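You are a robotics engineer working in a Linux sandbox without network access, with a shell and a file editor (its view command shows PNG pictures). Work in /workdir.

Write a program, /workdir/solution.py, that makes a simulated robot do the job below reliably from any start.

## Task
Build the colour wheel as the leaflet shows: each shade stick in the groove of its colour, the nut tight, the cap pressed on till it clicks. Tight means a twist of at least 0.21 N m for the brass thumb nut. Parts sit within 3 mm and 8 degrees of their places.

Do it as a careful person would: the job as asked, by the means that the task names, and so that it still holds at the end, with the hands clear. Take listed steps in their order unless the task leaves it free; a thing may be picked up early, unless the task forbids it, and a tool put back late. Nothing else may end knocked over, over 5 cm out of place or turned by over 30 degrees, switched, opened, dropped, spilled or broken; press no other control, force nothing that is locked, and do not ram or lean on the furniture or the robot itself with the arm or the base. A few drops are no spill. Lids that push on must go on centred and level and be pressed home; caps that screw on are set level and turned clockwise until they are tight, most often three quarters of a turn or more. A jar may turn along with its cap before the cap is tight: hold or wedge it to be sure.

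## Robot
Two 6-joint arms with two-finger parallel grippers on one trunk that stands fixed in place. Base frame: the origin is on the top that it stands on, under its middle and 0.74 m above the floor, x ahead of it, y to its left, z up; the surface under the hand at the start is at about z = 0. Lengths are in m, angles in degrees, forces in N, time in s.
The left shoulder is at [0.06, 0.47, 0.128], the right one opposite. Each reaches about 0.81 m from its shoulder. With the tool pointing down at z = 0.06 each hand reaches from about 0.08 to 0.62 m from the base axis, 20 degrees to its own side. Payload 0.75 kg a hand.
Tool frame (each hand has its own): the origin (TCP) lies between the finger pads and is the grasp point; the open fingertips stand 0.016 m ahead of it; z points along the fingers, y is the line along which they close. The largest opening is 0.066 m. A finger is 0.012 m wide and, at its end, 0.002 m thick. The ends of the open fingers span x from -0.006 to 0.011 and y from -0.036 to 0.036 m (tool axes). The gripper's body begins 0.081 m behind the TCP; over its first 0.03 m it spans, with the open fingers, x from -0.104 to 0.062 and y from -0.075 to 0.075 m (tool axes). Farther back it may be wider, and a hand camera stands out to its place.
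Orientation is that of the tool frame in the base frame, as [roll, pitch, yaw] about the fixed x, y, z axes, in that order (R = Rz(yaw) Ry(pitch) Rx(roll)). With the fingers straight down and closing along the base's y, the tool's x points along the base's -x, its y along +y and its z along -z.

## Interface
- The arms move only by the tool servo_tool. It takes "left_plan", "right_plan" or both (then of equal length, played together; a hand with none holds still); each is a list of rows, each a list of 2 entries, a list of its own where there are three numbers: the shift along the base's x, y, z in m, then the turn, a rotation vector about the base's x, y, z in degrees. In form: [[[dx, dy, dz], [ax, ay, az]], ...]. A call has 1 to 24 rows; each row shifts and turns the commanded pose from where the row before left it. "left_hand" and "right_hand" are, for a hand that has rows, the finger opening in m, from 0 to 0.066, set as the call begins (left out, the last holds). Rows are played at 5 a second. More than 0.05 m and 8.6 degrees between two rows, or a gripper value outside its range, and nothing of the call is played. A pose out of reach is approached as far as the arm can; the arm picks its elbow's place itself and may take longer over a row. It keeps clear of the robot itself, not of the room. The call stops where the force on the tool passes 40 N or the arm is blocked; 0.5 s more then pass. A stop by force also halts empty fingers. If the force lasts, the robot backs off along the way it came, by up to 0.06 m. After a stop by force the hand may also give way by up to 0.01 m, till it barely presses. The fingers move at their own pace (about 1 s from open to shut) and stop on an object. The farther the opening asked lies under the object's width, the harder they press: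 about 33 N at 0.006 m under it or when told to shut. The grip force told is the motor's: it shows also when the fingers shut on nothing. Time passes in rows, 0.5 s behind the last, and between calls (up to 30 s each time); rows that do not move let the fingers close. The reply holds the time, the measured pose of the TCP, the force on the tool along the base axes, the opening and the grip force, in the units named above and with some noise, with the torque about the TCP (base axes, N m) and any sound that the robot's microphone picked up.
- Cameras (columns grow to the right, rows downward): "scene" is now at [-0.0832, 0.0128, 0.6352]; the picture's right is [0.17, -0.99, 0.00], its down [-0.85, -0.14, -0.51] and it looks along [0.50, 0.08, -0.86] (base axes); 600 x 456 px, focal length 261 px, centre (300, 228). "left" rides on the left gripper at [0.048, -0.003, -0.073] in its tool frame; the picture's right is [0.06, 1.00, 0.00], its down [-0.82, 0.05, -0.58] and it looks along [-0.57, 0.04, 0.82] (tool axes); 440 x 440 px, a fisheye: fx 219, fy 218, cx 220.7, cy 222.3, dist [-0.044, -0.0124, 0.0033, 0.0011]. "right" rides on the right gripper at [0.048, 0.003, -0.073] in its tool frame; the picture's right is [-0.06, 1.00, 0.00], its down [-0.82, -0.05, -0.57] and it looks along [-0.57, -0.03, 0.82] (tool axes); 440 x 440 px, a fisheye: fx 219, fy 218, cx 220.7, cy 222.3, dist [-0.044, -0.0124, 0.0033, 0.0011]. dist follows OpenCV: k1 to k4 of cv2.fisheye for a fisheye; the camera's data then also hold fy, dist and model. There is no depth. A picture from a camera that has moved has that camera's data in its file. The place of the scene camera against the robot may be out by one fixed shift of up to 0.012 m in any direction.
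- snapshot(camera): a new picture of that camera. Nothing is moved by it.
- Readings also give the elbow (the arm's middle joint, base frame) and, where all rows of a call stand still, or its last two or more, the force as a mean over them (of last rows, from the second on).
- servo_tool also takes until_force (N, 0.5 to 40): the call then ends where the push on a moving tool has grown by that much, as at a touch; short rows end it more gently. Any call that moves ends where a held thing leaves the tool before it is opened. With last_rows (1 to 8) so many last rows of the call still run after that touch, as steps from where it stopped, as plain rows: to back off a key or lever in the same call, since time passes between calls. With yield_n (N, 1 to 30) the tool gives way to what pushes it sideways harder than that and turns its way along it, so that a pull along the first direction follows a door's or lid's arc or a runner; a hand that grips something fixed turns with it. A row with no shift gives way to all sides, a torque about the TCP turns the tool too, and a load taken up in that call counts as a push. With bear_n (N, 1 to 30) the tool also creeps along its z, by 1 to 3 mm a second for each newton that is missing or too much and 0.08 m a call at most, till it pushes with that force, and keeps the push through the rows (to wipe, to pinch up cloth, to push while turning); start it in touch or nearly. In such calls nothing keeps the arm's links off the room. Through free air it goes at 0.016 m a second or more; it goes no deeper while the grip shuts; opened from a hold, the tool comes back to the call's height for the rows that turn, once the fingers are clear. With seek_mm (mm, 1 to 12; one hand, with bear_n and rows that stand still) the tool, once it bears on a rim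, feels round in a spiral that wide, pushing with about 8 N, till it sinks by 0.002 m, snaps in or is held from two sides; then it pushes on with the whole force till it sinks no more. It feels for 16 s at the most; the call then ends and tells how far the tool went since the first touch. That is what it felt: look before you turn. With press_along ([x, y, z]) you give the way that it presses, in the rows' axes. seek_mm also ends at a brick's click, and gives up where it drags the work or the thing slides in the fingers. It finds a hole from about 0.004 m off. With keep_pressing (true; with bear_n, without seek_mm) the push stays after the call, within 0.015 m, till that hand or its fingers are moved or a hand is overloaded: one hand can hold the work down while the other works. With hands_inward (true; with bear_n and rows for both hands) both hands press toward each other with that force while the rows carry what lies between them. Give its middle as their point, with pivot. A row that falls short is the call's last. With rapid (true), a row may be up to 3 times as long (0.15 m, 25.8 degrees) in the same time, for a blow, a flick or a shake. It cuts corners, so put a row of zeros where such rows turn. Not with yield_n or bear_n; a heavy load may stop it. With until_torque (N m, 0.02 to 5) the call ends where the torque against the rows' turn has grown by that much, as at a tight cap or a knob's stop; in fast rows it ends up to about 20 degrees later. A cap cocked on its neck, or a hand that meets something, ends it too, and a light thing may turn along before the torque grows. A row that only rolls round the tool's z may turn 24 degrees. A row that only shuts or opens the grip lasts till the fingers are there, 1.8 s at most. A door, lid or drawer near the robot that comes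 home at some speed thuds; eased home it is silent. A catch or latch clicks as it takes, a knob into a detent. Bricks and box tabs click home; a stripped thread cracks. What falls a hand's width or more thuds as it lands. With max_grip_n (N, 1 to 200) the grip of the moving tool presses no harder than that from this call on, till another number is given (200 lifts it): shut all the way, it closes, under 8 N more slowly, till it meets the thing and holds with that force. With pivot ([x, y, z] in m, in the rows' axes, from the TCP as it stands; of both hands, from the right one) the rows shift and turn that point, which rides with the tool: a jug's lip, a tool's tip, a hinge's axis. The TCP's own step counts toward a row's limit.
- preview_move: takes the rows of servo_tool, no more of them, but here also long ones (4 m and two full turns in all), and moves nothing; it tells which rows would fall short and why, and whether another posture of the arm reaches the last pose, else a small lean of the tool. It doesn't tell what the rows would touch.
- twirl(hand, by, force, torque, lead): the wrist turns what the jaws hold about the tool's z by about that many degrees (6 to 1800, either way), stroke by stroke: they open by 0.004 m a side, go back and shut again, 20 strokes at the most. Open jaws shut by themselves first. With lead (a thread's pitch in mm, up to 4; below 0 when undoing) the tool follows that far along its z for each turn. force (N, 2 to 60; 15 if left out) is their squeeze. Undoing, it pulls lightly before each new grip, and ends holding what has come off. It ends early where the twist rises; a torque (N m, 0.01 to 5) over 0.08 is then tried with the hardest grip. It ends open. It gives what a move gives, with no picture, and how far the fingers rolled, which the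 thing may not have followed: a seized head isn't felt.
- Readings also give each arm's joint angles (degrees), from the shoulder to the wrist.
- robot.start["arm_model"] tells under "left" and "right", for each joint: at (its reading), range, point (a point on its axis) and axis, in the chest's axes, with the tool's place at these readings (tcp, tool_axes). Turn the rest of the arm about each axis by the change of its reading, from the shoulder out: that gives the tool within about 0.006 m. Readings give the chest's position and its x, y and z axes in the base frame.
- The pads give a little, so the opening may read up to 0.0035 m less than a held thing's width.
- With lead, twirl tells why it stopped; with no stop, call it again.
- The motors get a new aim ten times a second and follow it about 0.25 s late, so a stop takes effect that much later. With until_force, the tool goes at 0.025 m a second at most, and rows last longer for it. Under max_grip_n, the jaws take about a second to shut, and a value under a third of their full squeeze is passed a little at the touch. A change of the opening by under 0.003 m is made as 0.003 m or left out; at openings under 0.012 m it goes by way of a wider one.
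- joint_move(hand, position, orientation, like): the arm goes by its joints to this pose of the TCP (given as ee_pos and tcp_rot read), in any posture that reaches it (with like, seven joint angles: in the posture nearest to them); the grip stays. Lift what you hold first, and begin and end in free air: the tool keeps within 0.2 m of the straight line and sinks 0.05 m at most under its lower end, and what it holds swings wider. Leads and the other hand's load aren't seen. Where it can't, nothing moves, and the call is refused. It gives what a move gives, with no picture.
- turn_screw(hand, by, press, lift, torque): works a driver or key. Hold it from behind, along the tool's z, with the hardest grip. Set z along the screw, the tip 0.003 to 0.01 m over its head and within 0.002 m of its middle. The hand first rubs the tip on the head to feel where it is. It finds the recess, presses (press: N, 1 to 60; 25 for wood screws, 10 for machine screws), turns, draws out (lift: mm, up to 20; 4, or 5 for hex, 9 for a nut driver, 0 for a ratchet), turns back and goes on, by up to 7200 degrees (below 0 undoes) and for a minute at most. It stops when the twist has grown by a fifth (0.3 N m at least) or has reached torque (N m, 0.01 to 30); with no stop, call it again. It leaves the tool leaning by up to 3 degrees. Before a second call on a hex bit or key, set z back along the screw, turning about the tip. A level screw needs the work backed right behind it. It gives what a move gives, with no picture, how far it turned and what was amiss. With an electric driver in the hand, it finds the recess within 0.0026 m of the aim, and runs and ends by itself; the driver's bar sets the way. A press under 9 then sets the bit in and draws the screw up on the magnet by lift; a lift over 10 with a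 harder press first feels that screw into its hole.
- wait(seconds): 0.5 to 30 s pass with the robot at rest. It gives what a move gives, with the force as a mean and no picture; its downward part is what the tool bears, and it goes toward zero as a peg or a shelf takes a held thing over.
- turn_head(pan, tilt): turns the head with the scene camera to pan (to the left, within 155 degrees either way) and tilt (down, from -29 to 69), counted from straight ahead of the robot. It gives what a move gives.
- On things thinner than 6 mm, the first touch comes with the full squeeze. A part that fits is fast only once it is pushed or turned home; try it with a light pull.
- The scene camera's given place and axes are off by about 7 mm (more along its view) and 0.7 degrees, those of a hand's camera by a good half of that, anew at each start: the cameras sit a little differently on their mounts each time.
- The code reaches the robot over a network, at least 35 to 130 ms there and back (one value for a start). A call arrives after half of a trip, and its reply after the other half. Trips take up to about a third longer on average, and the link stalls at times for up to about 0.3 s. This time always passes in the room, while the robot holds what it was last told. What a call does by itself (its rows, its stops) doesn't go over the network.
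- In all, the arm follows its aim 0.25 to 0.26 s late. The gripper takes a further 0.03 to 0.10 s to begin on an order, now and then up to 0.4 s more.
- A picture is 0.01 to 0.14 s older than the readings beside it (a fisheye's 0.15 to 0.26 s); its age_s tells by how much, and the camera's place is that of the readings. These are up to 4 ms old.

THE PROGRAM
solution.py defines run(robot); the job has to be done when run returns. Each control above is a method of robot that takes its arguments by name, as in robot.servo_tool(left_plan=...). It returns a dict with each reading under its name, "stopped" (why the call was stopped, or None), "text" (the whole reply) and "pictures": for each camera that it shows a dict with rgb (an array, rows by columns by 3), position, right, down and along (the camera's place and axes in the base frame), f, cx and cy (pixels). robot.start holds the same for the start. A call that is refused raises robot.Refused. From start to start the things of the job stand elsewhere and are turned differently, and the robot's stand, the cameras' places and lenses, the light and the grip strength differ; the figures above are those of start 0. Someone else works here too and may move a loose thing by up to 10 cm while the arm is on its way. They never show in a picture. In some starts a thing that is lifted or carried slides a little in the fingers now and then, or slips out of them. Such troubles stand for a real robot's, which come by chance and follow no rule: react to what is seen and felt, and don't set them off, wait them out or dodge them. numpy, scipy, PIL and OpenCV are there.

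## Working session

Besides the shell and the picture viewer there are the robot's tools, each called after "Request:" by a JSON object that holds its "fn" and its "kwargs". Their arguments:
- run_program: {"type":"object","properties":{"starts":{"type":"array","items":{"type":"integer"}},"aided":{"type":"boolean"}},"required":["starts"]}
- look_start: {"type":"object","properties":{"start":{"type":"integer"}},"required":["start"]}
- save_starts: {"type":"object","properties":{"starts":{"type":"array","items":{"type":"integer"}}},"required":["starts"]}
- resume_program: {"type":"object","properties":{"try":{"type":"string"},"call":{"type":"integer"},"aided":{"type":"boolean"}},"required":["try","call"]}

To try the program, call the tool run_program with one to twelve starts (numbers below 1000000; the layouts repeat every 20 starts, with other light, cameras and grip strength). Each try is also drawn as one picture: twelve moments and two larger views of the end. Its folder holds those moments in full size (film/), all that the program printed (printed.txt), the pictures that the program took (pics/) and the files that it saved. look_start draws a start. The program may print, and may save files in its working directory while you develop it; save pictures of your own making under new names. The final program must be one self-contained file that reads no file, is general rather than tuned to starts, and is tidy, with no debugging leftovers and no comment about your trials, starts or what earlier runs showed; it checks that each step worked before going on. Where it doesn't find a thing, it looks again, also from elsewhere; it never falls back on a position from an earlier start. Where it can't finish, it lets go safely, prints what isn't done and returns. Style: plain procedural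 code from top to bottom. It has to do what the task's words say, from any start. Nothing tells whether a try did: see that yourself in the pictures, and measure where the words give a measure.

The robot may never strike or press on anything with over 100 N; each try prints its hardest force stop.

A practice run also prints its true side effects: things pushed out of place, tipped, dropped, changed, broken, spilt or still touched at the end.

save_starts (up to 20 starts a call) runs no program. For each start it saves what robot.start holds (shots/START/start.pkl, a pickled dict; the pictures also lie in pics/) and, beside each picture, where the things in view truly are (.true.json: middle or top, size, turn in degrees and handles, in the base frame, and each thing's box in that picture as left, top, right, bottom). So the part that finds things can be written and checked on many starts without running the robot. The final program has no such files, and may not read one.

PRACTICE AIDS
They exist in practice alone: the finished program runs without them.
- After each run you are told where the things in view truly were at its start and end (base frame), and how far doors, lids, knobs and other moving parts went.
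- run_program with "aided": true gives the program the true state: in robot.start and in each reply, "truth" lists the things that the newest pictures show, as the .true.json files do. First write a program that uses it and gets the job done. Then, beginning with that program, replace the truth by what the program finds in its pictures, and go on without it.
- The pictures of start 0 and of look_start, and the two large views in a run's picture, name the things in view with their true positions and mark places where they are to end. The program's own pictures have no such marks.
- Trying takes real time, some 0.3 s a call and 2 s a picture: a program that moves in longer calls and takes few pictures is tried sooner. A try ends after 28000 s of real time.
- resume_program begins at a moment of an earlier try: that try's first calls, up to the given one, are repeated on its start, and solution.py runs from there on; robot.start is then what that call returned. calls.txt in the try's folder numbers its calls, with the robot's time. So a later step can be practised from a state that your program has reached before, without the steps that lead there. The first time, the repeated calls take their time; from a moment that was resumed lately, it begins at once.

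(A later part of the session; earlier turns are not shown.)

```bash
cd /workdir && awk '/^\[1025\]/{f=1} /^\[1060\]/{f=0} f' runs/041_start115/trace.txt | cut -c1-200; awk '/^\[1089\]/{f=1} /^\[1116\]/{f=0} f' runs/041_start115/trace.txt | cut -c1-200; echo; awk '/^\[1075\]/{f=1} /^\[1117\]/{f=0} f' runs/041_start119/trace.txt | cut -c1-200
```

```text
[1025] look 170 right call 748
[1025]    wheel [0.6 0.8 0.1] [ 0.1 -0.2 -1. ] 99
[1025]    wheel [0.6 0.8 0.1] [ 0.1 -0.2 -1. ] 100
[1025]    see nut [-0.4  0.1 -4. ] [0.9 1.7 0. ] at [319.6  -0.7 108.4] [ 0.9  1.9 -0.8] share 0.68
[1025]    misplaced nut [0.41 0.48 1.92 0.  ]
[1025]    wheel [0.6 0.8 0.1] [ 0.1 -0.2 -1. ] 99
[1025]    wheel [0.6 0.8 0.1] [ 0.1 -0.2 -1. ] 100
[1028]    step err [-0.1 -0.  -0.1] [ 0.2  0.  -0.1] F [ -9.6 -18.1  -4.8]
[1030]    fingers 0.0 0.0273 33.4
[1031]    bear 13 [ 8.8 16.2 13.2] depth 7
[1032]      torque 0.230 q5 -153.0 0.027 [ 7.8 13.1 11.7]
[1033]      torque 0.241 q5 -150.3 0.027 [ 8.3 14.7 12.6]
[1034]      torque 0.320 q5 -147.4 0.027 [ -3.9 -10.9  -0.4]
[1036]      torque 0.240 q5 -144.2 0.0276 [ 8.3 15.2 12.7]
[1037]      torque 0.240 q5 -141.0 0.0279 [-3.4 -7.1 -0.6]
[1038]      torque 0.250 q5 -138.1 0.0282 [ 6.6 10.3  8.1]
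[1039]      torque 0.310 q5 -135.3 0.0285 [ -3.5 -10.5   0.3]
[1040]      torque 0.261 q5 -132.2 0.0285 [4.6 6.1 5.4]
[1041]      torque 0.292 q5 -129.0 0.0285 [6.1 9.7 7.7]
[1043]      torque 0.351 q5 -126.5 0.0288 [ -3.1 -11.2  -0.2]
[1044]      torque 0.203 q5 -122.8 0.0282 [11.6 14.6 10.3]
[1045]      torque 0.038 q5 -119.1 0.0276 [ -2.1 -11.6  -0.7]
[1046]      torque 0.023 q5 -116.2 0.027 [6.8 8.3 5.9]
[1047]      torque 0.101 q5 -113.7 0.0267 [5.9 2.  4.6]
[1048]      torque 0.171 q5 -110.9 0.0264 [3.9 0.3 3.5]
[1050]      torque 0.269 q5 -108.1 0.0264 [ 1.6 -5.8  0.2]
[1051]      torque 0.249 q5 -105.1 0.0264 [ 1.2 -5.2  1.6]
[1052]      torque 0.228 q5 -102.0 0.026 [-0.4 -9.4 -0.6]
[1053]      torque 0.288 q5 -99.3 0.0257 [ -2.  -12.5   0.8]
[1054]      torque 0.190 q5 -95.8 0.0254 [ 2.6 -3.3  4.6]
[1056]    ! stopped in row 3 (right hand): the held thing left the tool; the commanded pose is now the measured one ['stopped in row 3 (right hand): the held thing left the tool; the commanded pose is
[1056] PRINT Trouble with the nut: stopped in row 3 (right hand): the held thing left the tool.
[1059]    fingers 0.016 0.0161 0.1
[1065]   travel right [ 240. -340.  230.] [180.   0. 180.] err [ 1.5 -0.2  0.4] [-0.  -0.1  0.1] F [5.4 4.5 3.1]
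[1065] look 171 scene call 780
[1070]   travel right [327.2   1.5 177.6] [ 180.   15. -119.] err [ 0.1  0.6 -0.7] [ 0.  -0.3  0.2] F [ -7.4 -15.7  -6. ]
[1070] look 172 right call 782
[1070]    wheel [3.5 3.  0.4] [ 0.  -0.2 -0.9] 133
[1070]    wheel [3.5 3.1 0.4] [ 0.1 -0.3 -0.9] 133
[1070]    see nut [-0.3 -0.6 -4. ] [-0.4  1.1 -0. ] at [322.5   0.8 108.7] [-0.4  1.3 -0.8] share 0.74
[1070]    misplaced nut [0.72 0.54 1.17 0.  ]
[1074]   travel right [ 240. -340.  230.] [180.   0. 180.] err [ 0.6  0.3 -0.5] [-0.1 -0.2 -0. ] F [7.1 5.3 4. ]
[1078]   travel left [323.3   1.5 157.8] [179.6  -0.1 -90.6] err [0.4 0.1 0.8] [ 0.1 -0.1  0.3] F [-10.6  19.1  -6.4]
[1078] look 173 left call 785
[1078]    wheel [-0.5 -0.3  0.8] [-0.1 -0.2 -0.1] 92
[1078]    see nut [-0.2  0.3 -5.6] [-0.1 -0.1  0. ] at [322.1   1.6 107.5] [-0.3  0.1 -0.8] share 0.81
[1078]    misplaced nut [ 0.35 -1.09  0.18  0.  ]
[1078]    wheel [-0.5 -0.3  0.8] [-0.1 -0.2 -0.1] 92
[1080]    step err [ 0.5  0.  -0.9] [ 0.1  0.  -0.1] F [ 10.6 -18.3   3.5]
[1082]    fingers 0.0 0.0288 32.8
[1084]    bear 13 [  6.4 -10.6  14.4] depth 12
[1086]    ! stopped in row 3 (left hand): the torque grew by the amount asked; the commanded pose is now the measured one ['stopped in row 3 (left hand): the torque grew by the amount asked; the comma
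[1086]      torque -0.264 q5 134.7 0.027 [  6.8 -11.1   7. ]
[1088]    fingers 0.044 0.044 0.0
[1089] look 174 left call 796
[1089]    wheel [-0.3 -0.1  0.5] [ 0.  -0.4 -0.1] 78
[1089]    see nut [-0.1  0.2 -4.8] [-0.6  0.1 -0. ] at [322.3   1.5 108.1] [-0.7  0.1 -0.9] share 0.72
[1089]    misplaced nut [ 0.15 -0.26  0.6   0.  ]
[1089]    wheel [-0.3 -0.1  0.5] [ 0.  -0.4 -0.1] 78
[1092]    step err [0.5 0.2 0.6] [-0.2  0.1  0. ] F [-9.7 16.8 -4. ]
[1094]    fingers 0.0 0.0288 32.8
[1096]    bear 13 [ 5.4 -9.6 14.7] depth 12
[1097]      torque -0.006 q5 149.2 0.0285 [ 6.3 -9.2 12.6]
[1098]      torque 0.025 q5 146.5 0.0282 [-1.5  3.3  2.8]
[1100]      torque 0.029 q5 143.4 0.0276 [-2.6  3.6  0.6]
[1101]      torque 0.005 q5 140.3 0.027 [ 3.9 -7.7  7.2]
[1102]      torque 0.105 q5 137.5 0.027 [  5.5 -10.2  11.2]
[1103]      torque 0.215 q5 135.4 0.027 [ 4.2 -7.   8.4]
[1104]      torque 0.286 q5 132.4 0.027 [ 3.  -6.   8.5]
[1105]      torque 0.312 q5 129.5 0.027 [ 0.  -0.2  5.3]
[1107]      torque 0.257 q5 126.6 0.0273 [ 3.2 -6.6  6.9]
[1108]      torque 0.361 q5 123.6 0.0276 [ 0.8 -3.   5.1]
[1109]      torque 0.282 q5 120.5 0.0276 [ 2.8 -7.8  5.2]
[1110]      torque 0.350 q5 117.6 0.0276 [-2.5  2.1 -0.2]
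[1111]      torque 0.228 q5 114.1 0.0273 [-7.1  8.7 -0.2]
[1112]    twist 0.301
[1113]    ! stopped (left hand): the held thing left the tool; the commanded pose is now the measured one ['stopped (left hand): the held thing left the tool; the commanded pose is now the measured on
[1113] PRINT Trouble with the nut: stopped (left hand): the held thing left the tool.
[1115]    fingers 0.016 0.0161 0.0
[1122]   travel left [240. 340. 230.] [180.   0. 180.] err [-1.  -1.3 -1.3] [ 0.1  0.1 -0.1] F [ 6.9 -4.2  4.6]
[1122] look 175 scene call 823
[1127]   travel left [326.8  -0.4 180.2] [180.   15.  119.4] err [ 0.8 -0.4  1.2] [ 0.1 -0.1 -0. ] F [-8.7 15.1 -5.2]
[1127] look 176 left call 825
[1127]    wheel [-0.9  0.3  0.2] [ 0.1 -0.2 -1. ] 132
[1127]    wheel [-0.9  0.3  0.2] [ 0.  -0.2 -1. ] 131
[1127]    see nut [ 0.8 -0.6 -5.4] [ 0.1 -2.1 -0. ] at [322.7   1.1 107.2] [ 0.1 -1.9 -1.7] share 0.80
[1127]    misplaced nut [ 0.99 -0.9   2.13  0.  ]
[1132]   travel left [323.3   1.5 157.8] [179.6  -0.1 -90.6] err [1.3 0.2 0. ] [-0.1 -0.2  0.3] F [-4.7  7.7  0.1]
[1132] look 177 left call 827
[1132]    wheel [-1.   0.1  0.6] [ 0.1 -0.2 -0.9] 90
[1132]    wheel [-1.   0.1  0.6] [-0.  -0.3 -0.9] 90
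[1132]    see nut [-0.2  0.7 -6. ] [ 0.2 -0.5 -0. ] at [321.7   2.2 106.9] [ 0.2 -0.2 -1.6] share 0.81
[1132]    misplaced nut [ 0.7  -1.51  0.52  0.  ]
[1132]    wheel [-1.   0.1  0.6] [ 0.1 -0.2 -0.9] 90
[1132]    wheel [-1.   0.1  0.6] [-0.  -0.3 -0.9] 90
[1135]    step err [-0.3  0.6 -0.3] [-0.1 -0.2 -0.1] F [ 10.  -19.3   2.2]
[1137]    fingers 0.0 0.0288 33.4
[1139]    bear 13 [ 5.1 -7.9 14.3] depth 12
[1141]    ! stopped in row 3 (left hand): the torque grew by the amount asked; the commanded pose is now the measured one ['stopped in row 3 (left hand): the torque grew by the amount asked; the comma
[1141]      torque -0.266 q5 131.6 0.027 [ 3.5 -4.1  2.5]
[1143]    fingers 0.044 0.0437 0.0
[1145] look 178 left call 838
[1145]    wheel [-0.9  0.1  0.6] [-0.  -0.4 -1. ] 79
[1145]    wheel [-0.9  0.1  0.6] [-0.1 -0.5 -1. ] 80
[1145]    see nut [ 0.3  0.7 -5.1] [ 0.6 -0.5 -0. ] at [321.9   2.3 107.8] [ 0.4 -0.6 -1.8] share 0.70
[1145]    misplaced nut [ 0.74 -0.63  0.78  0.  ]
[1145]    wheel [-0.9  0.1  0.6] [-0.  -0.4 -1. ] 79
[1145]    wheel [-0.9  0.1  0.6] [-0.1 -0.5 -1. ] 80
[1147]    step err [0.8 0.7 0.4] [ 0.2 -0.2  0.1] F [-9.5 15.6 -4.9]
[1149]    fingers 0.0 0.0288 32.9
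[1151]    bear 13 [  6.5 -10.   14.2] depth 12
[1152]      torque 0.115 q5 149.9 0.0288 [ 6.6 -9.9 13.9]
[1154]      torque -0.021 q5 146.0 0.0282 [ 1.  -1.5  6.1]
[1155]      torque 0.028 q5 143.2 0.0279 [ 1.1 -0.8  5.3]
[1156]      torque 0.007 q5 140.2 0.0276 [-2.7  5.1  0. ]
[1157]      torque 0.076 q5 137.4 0.027 [ 4.1 -7.   8. ]
[1158]      torque 0.116 q5 134.9 0.027 [  8.2 -13.8  12.3]
[1159]      torque 0.196 q5 132.0 0.0267 [  7.5 -14.   11.5]
[1161]      torque 0.306 q5 129.4 0.027 [ 4.8 -9.7  9.4]
[1162]      torque 0.304 q5 126.6 0.027 [ 2.2 -5.7  6. ]
[1163]      torque 0.331 q5 123.3 0.0273 [-0.3  0.2  3.3]
[1164]      torque 0.304 q5 120.4 0.0276 [ 0.1 -3.   3.8]
[1165]      torque 0.346 q5 117.4 0.0276 [-8.  10.9 -0.6]
[1166]      torque 0.286 q5 114.4 0.0276 [ 2.8 -5.4  5.7]
[1168]      torque 0.281 q5 111.2 0.0273 [-2.8  0.4  3.1]
[1169]    twist 0.286
[1170]    ! stopped (left hand): the held thing left the tool; the commanded pose is now the measured one ['stopped (left hand): the held thing left the tool; the commanded pose is now the measured on
[1170] PRINT Trouble with the nut: stopped (left hand): the held thing left the tool.
[1172]    fingers 0.016 0.0161 0.1
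[1178]   travel left [240. 340. 230.] [180.   0. 180.] err [-0.  -0.8  0.3] [-0.1  0.1  0.1] F [ 3.5 -3.2  1.5]
[1178] look 179 scene call 866
[1183]   travel left [325.4  -1.9 180.2] [180.   15.   89.4] err [ 0.1 -0.1  1.6] [ 0.1 -0.   0.1] F [-8.5 13.8 -5.1]
[1183] look 180 left call 868
[1183]    wheel [-1.9  0.6  0.3] [ 0.2 -0.4 -2.5] 110
[1183]    wheel [-2.   0.6  0.3] [ 0.2 -0.4 -2.5] 112
[1183]    see nut [ 0.3 -0.9 -5.4] [-0.9 -0.5  0. ] at [321.    1.1 107.3] [-0.8 -0.5 -3.3] share 0.81
[1183]    misplaced nut [ 0.92 -0.86  0.97  0.  ]
[1190]   travel left [321.4   2.2 157.8] [179.6  -0.1 -90.8] err [1.1 0.4 1.4] [-0.3 -0.1  0.2] F [-9.8 17.8 -6. ]
[1190] look 181 left call 871
[1190]    wheel [-0.   0.1  0.8] [-0.1 -0.3 -0. ] 92
[1190]    see nut [-0.3  0.1 -5.5] [-0.2  0.4 -0. ] at [320.5   2.5 107.6] [-0.3  0.6 -3.3] share 0.81
[1190]    misplaced nut [ 0.35 -0.99  0.47  0.  ]
[1190]    wheel [-0.   0.1  0.8] [-0.1 -0.3 -0. ] 92
[1192]    step err [ 0.2  0.3 -0.5] [ 0.2  0.  -0. ] F [ 10.7 -19.    2.7]
[1194]    fingers 0.0 0.0288 32.9
[1198]    bear 13 [  6.4 -10.   15.8] depth 15
[1199]    ! stopped in row 2 (left hand): the torque grew by the amount asked; the commanded pose is now the measured one ['stopped in row 2 (left hand): the torque grew by the amount asked; the comma
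[1199]      torque -0.110 q5 150.1 0.0285 [-5.6 12.8 -2.4]
[1201]    fingers 0.044 0.0443 0.2
[1202] look 182 left call 883
[1202]    wheel [1.2 1.4 0.6] [-0.  -0.5  2. ] 81
[1202]    wheel [1.1 1.4 0.6] [ 0.  -0.5  2. ] 80
[1202]    see nut [ 0.7  0.2 -4.2] [ 0.5 -1.9 -0. ] at [322.6   3.7 108.8] [ 0.4 -2.  -1.3] share 0.53
[1202]    misplaced nut [0.74 0.31 2.01 0.  ]
[1202]    wheel [-0.  -0.   0.6] [ 0.  -0.4  0. ] 80
[1204]    step err [ 0.   0.2 -0.4] [-0.1  0.   0.1] F [-7.1  9.5 -2.5]
[1206]    fingers 0.0 0.0288 33.1
[1210]    bear 13 [ 6.2 -9.4 14.7] depth 16
[1211]      torque 0.031 q5 149.1 0.0285 [-1.   2.4  7.1]
[1212]      torque -0.061 q5 145.9 0.0279 [ 4.9 -9.  12.9]
[1214]      torque -0.012 q5 143.1 0.0273 [-0.9  0.7  6.4]
[1215]      torque 0.016 q5 140.0 0.027 [-5.3  8.5  1.3]
[1216]      torque 0.163 q5 137.7 0.027 [-5.3  7.8  3.5]
[1217]      torque 0.231 q5 135.0 0.0267 [-0.1  0.2  7.3]
[1218]      torque 0.285 q5 132.0 0.027 [  5.1 -10.3  13.6]
[1220]      torque 0.324 q5 129.2 0.027 [  4.5 -10.2  15. ]
[1221]      torque 0.326 q5 126.3 0.027 [-3.9  7.9  1.7]
[1222]      torque 0.306 q5 123.5 0.0273 [ 4.6 -9.  14.8]
[1223]      torque 0.356 q5 120.2 0.0276 [ 5.5 -9.6 14. ]
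[1224]      torque 0.334 q5 117.3 0.0279 [ 4.7 -9.9 13.5]
[1225]      torque 0.371 q5 114.7 0.0282 [-7.2 11.  -0.1]
[1227]      torque 0.345 q5 111.5 0.0285 [ 2.9 -6.8 11. ]
[1228]      torque 0.051 q5 107.2 0.0282 [-4.4  5.2  2. ]
[1229]      torque 0.062 q5 104.0 0.0279 [-8.7 11.1  0.7]
[1230]      torque -0.080 q5 100.8 0.0273 [-0.9 -1.4  9.7]
[1231]      torque 0.018 q5 98.3 0.027 [-6.4  6.   2.2]
[1232]      torque 0.091 q5 95.6 0.0267 [-6.5  5.8  3.7]
[1234]      torque 0.188 q5 92.7 0.0264 [ 2.9 -8.9 12.4]
[1235]      torque 0.209 q5 89.9 0.0264 [-2.3 -2.1 11. ]
[1236]      torque 0.280 q5 87.2 0.0264 [-2.5 -2.3 10.8]
[1237]      torque 0.197 q5 83.6 0.026 [-12.   13.2   0.7]
[1238]      torque 0.157 q5 80.8 0.026 [ 2.1 -6.9 14.7]
[1240]      torque 0.130 q5 77.4 0.0257 [-1.  -2.1 12.3]
[1240]    twist 0.311
[1242]    fingers 0.044 0.0437 0.0
[1244] look 183 left call 919
[1244]    wheel [3.5 2.1 0.8] [ 0.  -0.5 -3.4] 87
[1244]    wheel [3.5 2.1 0.9] [ 0.  -0.7 -3.5] 88
[1244]    see nut [ 0.2  0.9 -5.7] [ 0.7 -0.1 -0. ] at [325.4   6.5 107.5] [ 0.7 -0.5 -4.8] share 0.83
[1244]    misplaced nut [ 0.96 -1.18  0.73  0.  ]
[1247] PRINT The nut took a twist of 0.31 N m.
[1247] BUILT nut call 920
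[1253]   travel left [318.3 111.6 109.8] [180.    0.  125.5] err [ 0.2  0.1 -1. ] [0.2 0.  0.1] F [ 1.1 -2.3  3.8]
[1253] look 184 left call 923
[1253]    anyhow cap [311.6 126.9   5.8] [-0.1 -0.1  0. ] 1.0 True
[1253]   INSPECT cap [308.5 121.5   8. ] [0. 0. 0.] True
[1253] PLAN cap 1.5 0.5 left [ 0.  -0.  18.9] [180.  10. 135.]
[1260]   travel left [311.6 126.8  59.6] [180.  10. 135.] err [ 0.1  0.7 -0.8] [ 0.  0. -0.] F [ 2.3 -0.8  3.7]
[1260] look 185 left call 927
[1260]    see cap [0.5 0.4 1.6] [0. 0. 0.] at [312.1 127.3   7.4] [0. 0. 0.] share 0.97
[1262]    step err [ 0.2  0.7 -0.6] [0. 0. 0.] F [ 1.2 -2.9  4.5]
[1262] look 186 left call 930
[1262]    see cap [-0.3 -0.3  0.5] [-0.2  0.2 -0. ] at [311.9 127.    7.8] [-0.2  0.2 -0. ] share 0.90
[1264]    step err [-0.2  0.5 -0.4] [ 0.  -0.   0.2] F [ 1.3 -1.8  3. ]
[1266]    fingers 0.0 0.017 15.6
[1268] look 187 left call 935
[1268]    see cap [ 0.2  0.1 -0.3] [ 0.9 -1.1 -0. ] at [312.2 127.3  21.8] [ 1.2 -1.   0.1] share 0.79
[1268]    held [ 3.8  0.2 19. ] [-172.    -5.9  134.6] in seat [ -23.2  120.3 -104. ] [ 1.2 -1.4  4.9]
[1274]   travel left [326.8   5.4 167.7] [-178.2    9.6  130.4] err [ 0.   0.1 -0.6] [ 0.2  0.1 -0.1] F [ 10.6 -18.    4.5]
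[1274] look 188 left call 938
[1274]    see cap [-0.4  0.5  1.1] [-0.1 -0.6  0. ] at [325.8   5.9 149.9] [-0.3 -0.3 -4.6] share 0.77
[1274]    held [ 4.2  0.3 17.8] [-172.1   -5.3  134.6] in seat [-0.5  0.3 24.1] [-0.3 -0.7  0.1]
[1274]    wheel [-0.1  0.   0.5] [-0.  -0.2  0. ] 112
[1274] look 189 left call 939
[1274]    see cap [-0.   0.   0.1] [-0.6 -0.5  0. ] at [325.8   5.9 150. ] [-0.9 -0.7 -4.6] share 0.76
[1274]    held [ 4.2  0.3 17.7] [-172.7   -4.9  134.7] in seat [-0.5  0.3 24.2] [-0.8 -1.2  0.1]
[1276]    step err [-0.  -0.5  2.9] [-0.  -0.2 -0.1] F [-5.2  7.2 -1.5]
[1278]    step err [0.3 0.  1. ] [-0.1 -0.  -0.1] F [ 0.6 -2.9 -1.1]
[1280]    step err [-0.1 -0.2 -0.5] [-0.  -0.  -0.1] F [  7.2 -14.2   2.3]
[1280] look 190 left call 946
[1280]    see cap [-0.4  0.3  0.6] [-1.4 -0.1  0. ] at [325.5   6.1 138.4] [-1.5  0.2 -4.7] share 0.83
[1280]    held [ 4.6  0.2 17. ] [-174.1   -4.8  134.7] in seat [-0.7  0.5 12.6] [-1.4 -0.2  0.1]
[1282]    step err [ 0.3 -0.3  0.7] [-0.  -0.2 -0.1] F [-8.7 15.1 -3.9]
[1282] look 191 left call 949
[1282]    see cap [ 0.2 -0.2 -0.3] [ 0.8 -0.3 -0. ] at [325.6   5.7 128.2] [ 0.7  0.2 -4.6] share 0.93
[1282]    held [ 4.3  0.3 17.4] [-173.3   -4.5  134.7] in seat [-0.6  0.1  2.3] [ 0.7 -0.2  0.1]
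[1283]    fingers 0.0 0.0167 33.1
[1288]    ! None ['heard: snap']
[1288]    bear 30 [ 2.4 -4.2 16.7] depth 18
[1290]    fingers 0.032299999999999995 0.0325 0.1
[1292] look 192 left call 959
[1292]    wheel [ 0.  -0.1  0.3] [-0.  -0.2  0. ] 117
[1292]    see cap [-0.5  0.1 -1.5] [-1.1 -1.1  0. ] at [325.4   5.7 126.6] [-1.2 -0.9 -4.8] share 0.90
[1292]    misplaced cap [0.48 0.52 1.54 0.  ]
[1292] BUILT cap call 959
[1297]   travel left [240. 340. 230.] [180.   0. 180.] err [ 0.8 -0.2 -0.7] [0.1 0.3 0.2] F [ 6.  -5.5  3.5]
< truncated lines 237-311 >
...pped (left hand): the held thing left the tool.
[1172]    fingers 0.016 0.0161 0.1
[1178]   travel left [240. 340. 230.] [180.   0. 180.] err [-0.  -0.8  0.3] [-0.1  0.1  0.1] F [ 3.5 -3.2  1.5]
[1178] look 179 scene call 866
[1183]   travel left [325.4  -1.9 180.2] [180.   15.   89.4] err [ 0.1 -0.1  1.6] [ 0.1 -0.   0.1] F [-8.5 13.8 -5.1]
[1183] look 180 left call 868
[1183]    wheel [-1.9  0.6  0.3] [ 0.2 -0.4 -2.5] 110
[1183]    wheel [-2.   0.6  0.3] [ 0.2 -0.4 -2.5] 112
[1183]    see nut [ 0.3 -0.9 -5.4] [-0.9 -0.5  0. ] at [321.    1.1 107.3] [-0.8 -0.5 -3.3] share 0.81
[1183]    misplaced nut [ 0.92 -0.86  0.97  0.  ]
[1190]   travel left [321.4   2.2 157.8] [179.6  -0.1 -90.8] err [1.1 0.4 1.4] [-0.3 -0.1  0.2] F [-9.8 17.8 -6. ]
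[1190] look 181 left call 871
[1190]    wheel [-0.   0.1  0.8] [-0.1 -0.3 -0. ] 92
[1190]    see nut [-0.3  0.1 -5.5] [-0.2  0.4 -0. ] at [320.5   2.5 107.6] [-0.3  0.6 -3.3] share 0.81
[1190]    misplaced nut [ 0.35 -0.99  0.47  0.  ]
[1190]    wheel [-0.   0.1  0.8] [-0.1 -0.3 -0. ] 92
[1192]    step err [ 0.2  0.3 -0.5] [ 0.2  0.  -0. ] F [ 10.7 -19.    2.7]
[1194]    fingers 0.0 0.0288 32.9
[1198]    bear 13 [  6.4 -10.   15.8] depth 15
[1199]    ! stopped in row 2 (left hand): the torque grew by the amount asked; the commanded pose is now the measured one ['stopped in row 2 (left hand): the torque grew by the amount asked; the comma
[1199]      torque -0.110 q5 150.1 0.0285 [-5.6 12.8 -2.4]
[1201]    fingers 0.044 0.0443 0.2
[1202] look 182 left call 883
[1202]    wheel [1.2 1.4 0.6] [-0.  -0.5  2. ] 81
[1202]    wheel [1.1 1.4 0.6] [ 0.  -0.5  2. ] 80
[1202]    see nut [ 0.7  0.2 -4.2] [ 0.5 -1.9 -0. ] at [322.6   3.7 108.8] [ 0.4 -2.  -1.3] share 0.53
[1202]    misplaced nut [0.74 0.31 2.01 0.  ]
[1202]    wheel [-0.  -0.   0.6] [ 0.  -0.4  0. ] 80
[1204]    step err [ 0.   0.2 -0.4] [-0.1  0.   0.1] F [-7.1  9.5 -2.5]
[1206]    fingers 0.0 0.0288 33.1
[1210]    bear 13 [ 6.2 -9.4 14.7] depth 16
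[1211]      torque 0.031 q5 149.1 0.0285 [-1.   2.4  7.1]
[1212]      torque -0.061 q5 145.9 0.0279 [ 4.9 -9.  12.9]
[1214]      torque -0.012 q5 143.1 0.0273 [-0.9  0.7  6.4]
[1215]      torque 0.016 q5 140.0 0.027 [-5.3  8.5  1.3]
[1216]      torque 0.163 q5 137.7 0.027 [-5.3  7.8  3.5]
[1217]      torque 0.231 q5 135.0 0.0267 [-0.1  0.2  7.3]
[1218]      torque 0.285 q5 132.0 0.027 [  5.1 -10.3  13.6]
[1220]      torque 0.324 q5 129.2 0.027 [  4.5 -10.2  15. ]
[1221]      torque 0.326 q5 126.3 0.027 [-3.9  7.9  1.7]
[1222]      torque 0.306 q5 123.5 0.0273 [ 4.6 -9.  14.8]
[1223]      torque 0.356 q5 120.2 0.0276 [ 5.5 -9.6 14. ]
[1224]      torque 0.334 q5 117.3 0.0279 [ 4.7 -9.9 13.5]
[1225]      torque 0.371 q5 114.7 0.0282 [-7.2 11.  -0.1]
[1227]      torque 0.345 q5 111.5 0.0285 [ 2.9 -6.8 11. ]
[1228]      torque 0.051 q5 107.2 0.0282 [-4.4  5.2  2. ]
[1229]      torque 0.062 q5 104.0 0.0279 [-8.7 11.1  0.7]
[1230]      torque -0.080 q5 100.8 0.0273 [-0.9 -1.4  9.7]
[1231]      torque 0.018 q5 98.3 0.027 [-6.4  6.   2.2]
[1232]      torque 0.091 q5 95.6 0.0267 [-6.5  5.8  3.7]
[1234]      torque 0.188 q5 92.7 0.0264 [ 2.9 -8.9 12.4]
[1235]      torque 0.209 q5 89.9 0.0264 [-2.3 -2.1 11. ]
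[1236]      torque 0.280 q5 87.2 0.0264 [-2.5 -2.3 10.8]
[1237]      torque 0.197 q5 83.6 0.026 [-12.   13.2   0.7]
[1238]      torque 0.157 q5 80.8 0.026 [ 2.1 -6.9 14.7]
[1240]      torque 0.130 q5 77.4 0.0257 [-1.  -2.1 12.3]
[1240]    twist 0.311
[1242]    fingers 0.044 0.0437 0.0
[1244] look 183 left call 919
[1244]    wheel [3.5 2.1 0.8] [ 0.  -0.5 -3.4] 87
[1244]    wheel [3.5 2.1 0.9] [ 0.  -0.7 -3.5] 88
[1244]    see nut [ 0.2  0.9 -5.7] [ 0.7 -0.1 -0. ] at [325.4   6.5 107.5] [ 0.7 -0.5 -4.8] share 0.83
[1244]    misplaced nut [ 0.96 -1.18  0.73  0.  ]
[1247] PRINT The nut took a twist of 0.31 N m.
[1247] BUILT nut call 920
[1253]   travel left [318.3 111.6 109.8] [180.    0.  125.5] err [ 0.2  0.1 -1. ] [0.2 0.  0.1] F [ 1.1 -2.3  3.8]
[1253] look 184 left call 923
[1253]    anyhow cap [311.6 126.9   5.8] [-0.1 -0.1  0. ] 1.0 True
[1253]   INSPECT cap [308.5 121.5   8. ] [0. 0. 0.] True
[1253] PLAN cap 1.5 0.5 left [ 0.  -0.  18.9] [180.  10. 135.]
[1260]   travel left [311.6 126.8  59.6] [180.  10. 135.] err [ 0.1  0.7 -0.8] [ 0.  0. -0.] F [ 2.3 -0.8  3.7]
[1260] look 185 left call 927
[1260]    see cap [0.5 0.4 1.6] [0. 0. 0.] at [312.1 127.3   7.4] [0. 0. 0.] share 0.97
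[1262]    step err [ 0.2  0.7 -0.6] [0. 0. 0.] F [ 1.2 -2.9  4.5]
[1262] look 186 left call 930
[1262]    see cap [-0.3 -0.3  0.5] [-0.2  0.2 -0. ] at [311.9 127.    7.8] [-0.2  0.2 -0. ] share 0.90
[1264]    step err [-0.2  0.5 -0.4] [ 0.  -0.   0.2] F [ 1.3 -1.8  3. ]
[1266]    fingers 0.0 0.017 15.6
[1268] look 187 left call 935
[1268]    see cap [ 0.2  0.1 -0.3] [ 0.9 -1.1 -0. ] at [312.2 127.3  21.8] [ 1.2 -1.   0.1] share 0.79
[1268]    held [ 3.8  0.2 19. ] [-172.    -5.9  134.6] in seat [ -23.2  120.3 -104. ] [ 1.2 -1.4  4.9]
[1274]   travel left [326.8   5.4 167.7] [-178.2    9.6  130.4] err [ 0.   0.1 -0.6] [ 0.2  0.1 -0.1] F [ 10.6 -18.    4.5]
[1274] look 188 left call 938
[1274]    see cap [-0.4  0.5  1.1] [-0.1 -0.6  0. ] at [325.8   5.9 149.9] [-0.3 -0.3 -4.6] share 0.77
[1274]    held [ 4.2  0.3 17.8] [-172.1   -5.3  134.6] in seat [-0.5  0.3 24.1] [-0.3 -0.7  0.1]
[1274]    wheel [-0.1  0.   0.5] [-0.  -0.2  0. ] 112
[1274] look 189 left call 939
[1274]    see cap [-0.   0.   0.1] [-0.6 -0.5  0. ] at [325.8   5.9 150. ] [-0.9 -0.7 -4.6] share 0.76
[1274]    held [ 4.2  0.3 17.7] [-172.7   -4.9  134.7] in seat [-0.5  0.3 24.2] [-0.8 -1.2  0.1]
[1276]    step err [-0.  -0.5  2.9] [-0.  -0.2 -0.1] F [-5.2  7.2 -1.5]
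[1278]    step err [0.3 0.  1. ] [-0.1 -0.  -0.1] F [ 0.6 -2.9 -1.1]
[1280]    step err [-0.1 -0.2 -0.5] [-0.  -0.  -0.1] F [  7.2 -14.2   2.3]
[1280] look 190 left call 946
[1280]    see cap [-0.4  0.3  0.6] [-1.4 -0.1  0. ] at [325.5   6.1 138.4] [-1.5  0.2 -4.7] share 0.83
[1280]    held [ 4.6  0.2 17. ] [-174.1   -4.8  134.7] in seat [-0.7  0.5 12.6] [-1.4 -0.2  0.1]
[1282]    step err [ 0.3 -0.3  0.7] [-0.  -0.2 -0.1] F [-8.7 15.1 -3.9]
[1282] look 191 left call 949
[1282]    see cap [ 0.2 -0.2 -0.3] [ 0.8 -0.3 -0. ] at [325.6   5.7 128.2] [ 0.7  0.2 -4.6] share 0.93
[1282]    held [ 4.3  0.3 17.4] [-173.3   -4.5  134.7] in seat [-0.6  0.1  2.3] [ 0.7 -0.2  0.1]
[1283]    fingers 0.0 0.0167 33.1
[1288]    ! None ['heard: snap']
[1288]    bear 30 [ 2.4 -4.2 16.7] depth 18
[1290]    fingers 0.032299999999999995 0.0325 0.1
[1292] look 192 left call 959
[1292]    wheel [ 0.  -0.1  0.3] [-0.  -0.2  0. ] 117
[1292]    see cap [-0.5  0.1 -1.5] [-1.1 -1.1  0. ] at [325.4   5.7 126.6] [-1.2 -0.9 -4.8] share 0.90
[1292]    misplaced cap [0.48 0.52 1.54 0.  ]
[1292] BUILT cap call 959
[1297]   travel left [240. 340. 230.] [180.   0. 180.] err [ 0.8 -0.2 -0.7] [0.1 0.3 0.2] F [ 6.  -5.5  3.5]
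[1298] END

[1075] look 163 right call 727
[1075]    wheel [-0.3  0.5 -0.7] [ 0.2  0.1 -0.7] 116
[1075]    wheel [-0.3  0.5 -0.7] [ 0.2  0.2 -0.8] 115
[1075]    see nut [-0.2  0.  -3.9] [0.8 0.9 0. ] at [265.9 -57.2 109.7] [ 0.9  1.1 -1.5] share 0.76
[1075]    misplaced nut [0.26 0.57 1.2  0.  ]
[1075]    wheel [-0.3  0.5 -0.7] [ 0.2  0.1 -0.7] 116
[1075]    wheel [-0.3  0.5 -0.7] [ 0.2  0.2 -0.8] 115
[1077]    step err [ 0.2 -0.5  0.1] [ 0.  -0.1  0. ] F [-5.2 -9.4 -2.5]
[1079]    fingers 0.0 0.0287 26.5
[1082]    bear 13 [ 1.7  1.8 13.4] depth 12
[1083]      torque 0.281 q5 -147.3 0.0287 [ 0.8  2.6 10.8]
[1084]      torque 0.260 q5 -144.4 0.0287 [ 1.1 -1.5  9.3]
[1085]      torque 0.301 q5 -141.6 0.0287 [-1.1 -3.6  6.2]
[1086]      torque 0.354 q5 -138.8 0.029 [0.8 0.5 9.6]
[1088]      torque 0.322 q5 -135.6 0.029 [ 0.7 -0.2  5.3]
[1089]      torque 0.255 q5 -132.2 0.029 [ 4.3  5.6 11.3]
[1090]      torque 0.193 q5 -129.6 0.029 [-2.9 -5.9  2.9]
[1091]      torque 0.101 q5 -125.8 0.0287 [2.2 1.6 7.1]
[1092]      torque 0.013 q5 -122.7 0.0283 [2.7 2.7 7.4]
[1094]      torque 0.107 q5 -119.8 0.028 [3.9 3.4 8.9]
[1095]      torque 0.032 q5 -117.0 0.0276 [-1.5 -5.6 -0.1]
[1096]      torque 0.052 q5 -113.9 0.0269 [-0.5 -4.2  1.2]
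[1097]      torque 0.145 q5 -111.3 0.0269 [4.7 3.7 9.5]
[1099]      torque 0.261 q5 -108.4 0.0269 [2.6 1.4 6.5]
[1100]      torque 0.320 q5 -105.5 0.0269 [2.8 3.8 6.7]
[1101]      torque 0.364 q5 -102.7 0.0269 [3.2 4.2 8.3]
[1102]      torque 0.260 q5 -99.4 0.0269 [-1.3 -6.4  0. ]
[1104]      torque 0.384 q5 -97.0 0.0273 [2.8 3.3 7.4]
[1105]      torque 0.394 q5 -94.0 0.0276 [3.  2.8 6.9]
[1106]      torque 0.362 q5 -91.0 0.0276 [5.2 4.1 8.6]
[1107]      torque 0.352 q5 -87.9 0.0276 [4.3 2.5 7.5]
[1108]      torque 0.149 q5 -84.2 0.0276 [ 2.8 -1.7  7.7]
[1110]      torque 0.240 q5 -81.1 0.0273 [ 0.5 -6.4  4.6]
[1111]      torque 0.047 q5 -77.6 0.0252 [  0.7 -10.6   0.4]
[1112]    twist 0.334
[1113]    ! stopped (right hand): the held thing left the tool; the commanded pose is now the measured one ['stopped (right hand): the held thing left the tool; the commanded pose is now the measured 
[1113] PRINT Trouble with the nut: stopped (right hand): the held thing left the tool.
[1116]    fingers 0.016 0.0161 0.1
[1123]   travel right [ 240. -340.  230.] [180.   0. 180.] err [ 0.8  0.1 -0.8] [-0.1  0.1  0.2] F [5.8 5.3 3.1]
[1123] look 164 scene call 765
[1128]   travel right [272.  -58.9 179.3] [-180.    15.  -116.6] err [ 0.2 -0.7  2.3] [ 0.1 -0.2  0.3] F [-4.  -9.9 -1.5]
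[1128] look 165 right call 767
[1128]    wheel [-0.   2.2 -0.3] [-0.1 -0.  -0.7] 130
[1128]    wheel [-0.   2.2 -0.3] [-0.1 -0.  -0.7] 130
[1128]    see nut [-0.1 -0.2 -4.1] [0.7 0.5 0. ] at [266.2 -55.4 109.8] [ 0.5  0.6 -1.5] share 0.75
[1128]    misplaced nut [0.24 0.36 0.86 0.  ]
[1133]   travel right [266.4 -57.5 159.8] [180.    0.1  33.4] err [-0.3  0.8 -0.3] [-0.   0.1  0.3] F [ -5.6 -10.5  -3.8]
[1133] look 166 right call 769
[1133]    wheel [-0.2  1.1 -0.7] [ 0.2 -0.  -0.7] 108
[1133]    wheel [-0.2  1.1 -0.7] [ 0.3  0.  -0.7] 107
[1133]    see nut [ 0.2  0.2 -2.6] [0.3 1.6 0. ] at [266.4 -56.5 111. ] [ 0.4  1.7 -1.4] share 0.74
[1133]    misplaced nut [0.27 1.9  1.64 0.  ]
[1133]    wheel [-0.2  1.1 -0.7] [ 0.2 -0.  -0.7] 108
[1133]    wheel [-0.2  1.1 -0.7] [ 0.3  0.  -0.7] 107
[1136]    step err [-0.6  0.  -0. ] [-0.2  0.1  0. ] F [0.6 0.6 3.2]
[1138]    fingers 0.0 0.0269 26.1
[1140]    bear 13 [ 1.   2.2 13.1] depth 12
[1142]    ! stopped in row 3 (right hand): the torque grew by the amount asked; the commanded pose is now the measured one ['stopped in row 3 (right hand): the torque grew by the amount asked; the com
[1142]      torque -0.279 q5 -144.6 0.0269 [-1.3 -0.4 -0.1]
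[1144]    fingers 0.044 0.0437 0.1
[1145] look 167 right call 780
[1145]    wheel [-0.2  1.3 -0.4] [ 0.2  0.1 -0.5] 114
[1145]    wheel [-0.2  1.3 -0.4] [ 0.3  0.1 -0.5] 114
[1145]    see nut [-0.2 -0.2 -3.9] [-0.5  1.2 -0. ] at [266.  -56.6 110. ] [-0.4  1.4 -1.3] share 0.78
[1145]    misplaced nut [0.33 0.64 1.26 0.  ]
[1145]    wheel [-0.2  1.3 -0.4] [ 0.2  0.1 -0.5] 114
[1145]    wheel [-0.2  1.3 -0.4] [ 0.3  0.1 -0.5] 114
[1148]    step err [-0.3 -0.2  0.5] [ 0.1 -0.  -0.2] F [ -5.3 -10.   -2.5]
[1150]    fingers 0.0 0.0273 26.0
[1154]    bear 13 [ 1.   2.5 16.9] depth 16
[1155]      torque 0.154 q5 -147.2 0.0269 [ 1.3  1.9 14.1]
[1156]      torque 0.327 q5 -144.8 0.0269 [ 0.2  1.6 13.9]
[1157]      torque 0.377 q5 -142.1 0.0269 [ 2.3  2.5 15.1]
[1158]      torque 0.362 q5 -139.5 0.0269 [-3.  -8.3  4.2]
[1160]      torque 0.422 q5 -136.6 0.0273 [-3.4 -8.4  4.9]
[1160]    twist 0.362
[1162]    fingers 0.044 0.0441 0.1
[1164] look 168 right call 796
[1164]    wheel [ 0.1  1.3 -0.5] [ 0.1  0.1 -0.6] 111
[1164]    wheel [ 0.1  1.3 -0.5] [ 0.2  0.1 -0.6] 111
[1164]    see nut [-0.4 -0.1 -4.1] [0.4 1.2 0. ] at [266.2 -56.5 109.7] [ 0.4  1.4 -1.4] share 0.80
[1164]    misplaced nut [0.37 0.37 1.27 0.  ]
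[1166] PRINT The nut took a twist of 0.36 N m.
[1166] BUILT nut call 797
[1173]   travel right [  35.4 -144.4   70.1] [-180.     0.  -113.4] err [-0.2 -0.1 -0.5] [ 0.1 -0.1  0. ] F [1.2 1.6 4.4]
[1173] look 169 right call 800
[1173]    anyhow cap [  28.2 -159.6    0.8] [-0.2 -0.1  0. ] 1.0 True
[1173]   INSPECT cap [  23.5 -157.5    0. ] [0. 0. 0.] True
[1173] PLAN cap 0.1 0.0 right [ 0.5  1.9 18.2] [ 180.    0. -105.]
[1176]   travel right [  28.8 -157.6   54. ] [ 180.    0. -105.] err [0.1 0.6 0.2] [-0.1  0.1  0.2] F [-0.3  8.  -1.8]
[1176] look 170 right call 802
[1176]    see cap [-0.7 -0.3  1.1] [-0.1 -0.1  0. ] at [  27.5 -159.9    1.9] [-0.1 -0.1  0. ] share 0.83
[1178]    step err [ 0.  -0.2 -0.2] [-0.2 -0.1 -0.1] F [ 1.  -0.4  3.8]
[1178] look 171 right call 805
[1178]    see cap [ 0.3 -0.4  0.4] [ 0.1 -0.1 -0. ] at [  27.8 -160.3    2.4] [ 0.1 -0.1  0. ] share 0.88
[1180]    step err [ 0.5 -0.  -0.7] [-0.  -0.1 -0.1] F [0.2 1.6 3.8]
[1182]    fingers 0.0 0.0168 17.1
[1184] look 172 right call 810
[1184]    see cap [-0.7 -0.1  0.4] [ 1.2 -0.7 -0. ] at [  27.7 -160.6   18.7] [ 1.2 -0.9 -0.3] share 0.91
[1184]    held [ 2.3  0.6 17.5] [-178.8    0.7 -105.1] in seat [-237.  -106.2 -109.6] [ 1.3 -1.   0.5]
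[1190]   travel right [267.8 -55.  167.7] [ 179.6   -1.5 -105.9] err [0.2 1.  0.2] [0.2 0.2 0.1] F [ -6.3 -10.7  -3.9]
[1190] look 173 right call 813
[1190]    see cap [ 0.1  0.1 -0.4] [-0.8 -0.5  0. ] at [266.4 -58.4 149.7] [-1.1 -0.6 -0.9] share 0.88
[1190]    held [ 2.1  0.5 17.9] [-179.5    1.2 -105.1] in seat [ 0.  -1.  21.9] [-1.  -0.7 -0.1]
[1190]    wheel [ 0.1  2.3 -0.6] [ 0.  -0.2 -0.6] 93
[1190]    wheel [ 0.1  2.3 -0.6] [ 0.2 -0.3 -0.6] 93
[1190] look 174 right call 814
[1190]    see cap [-0.  -0.1  0.1] [-0.1  0.  -0. ] at [266.4 -58.5 149.8] [-1.2 -0.6 -0.9] share 0.89
[1190]    held [ 2.2  0.5 17.8] [-179.6    1.2 -105.1] in seat [-0.  -1.1 22. ] [-1.1 -0.7 -0.1]
[1192]    step err [-0.   0.   1.5] [ 0.3 -0.  -0. ] F [-2.3 -2.2  2.1]
[1192] look 175 right call 817
[1192]    see cap [ 0.   0.  -0.2] [-0.4 -0.6  0. ] at [266.3 -55.3 136.5] [-0.8 -0.7 -1.3] share 0.92
[1192]    held [ 2.2  0.5 18. ] [ 180.     1.8 -105.1] in seat [-0.2  2.1  8.7] [-0.7 -0.8 -0.5]
[1194]    step err [ 0.1 -0.2 -0.5] [ 0.1 -0.1  0. ] F [ 5.9 12.5  1.6]
[1194] look 176 right call 820
[1194]    see cap [-0.  -0.   0.1] [-0.2  0.4 -0. ] at [266.1 -55.1 130.5] [-0.3  0.4 -1.4] share 0.91
[1194]    held [ 2.2  0.4 17.9] [ 179.8    1.4 -105.1] in seat [-0.3  2.4  2.8] [-0.2  0.3 -0.6]
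[1195]    fingers 0.0 0.0168 17.1
[1205]    ! None ['heard: snap']
[1205]    bear 30 [ 1.6  5.6 21.4] depth 24
[1208]    fingers 0.032299999999999995 0.0318 0.0
[1209] look 177 right call 833
[1209]    wheel [-0.1  2.8 -0.2] [ 0.1 -0.1 -0.6] 115
[1209]    wheel [-0.1  2.8 -0.2] [ 0.1 -0.2 -0.6] 116
[1209]    see cap [-0.1 -0.7 -0.1] [ 3.  -1.4 -0. ] at [265.9 -55.6 129.5] [ 3.  -1.5 -1.5] share 0.92
[1209]    misplaced cap [0.74 1.91 3.25 0.  ]
[1209] BUILT cap call 833
[1214]   travel right [ 240. -340.  230.] [180.   0. 180.] err [-1.3  0.4 -1.6] [ 0. -0. -0.] F [6.3 5.7 3.1]
[1214] END
```

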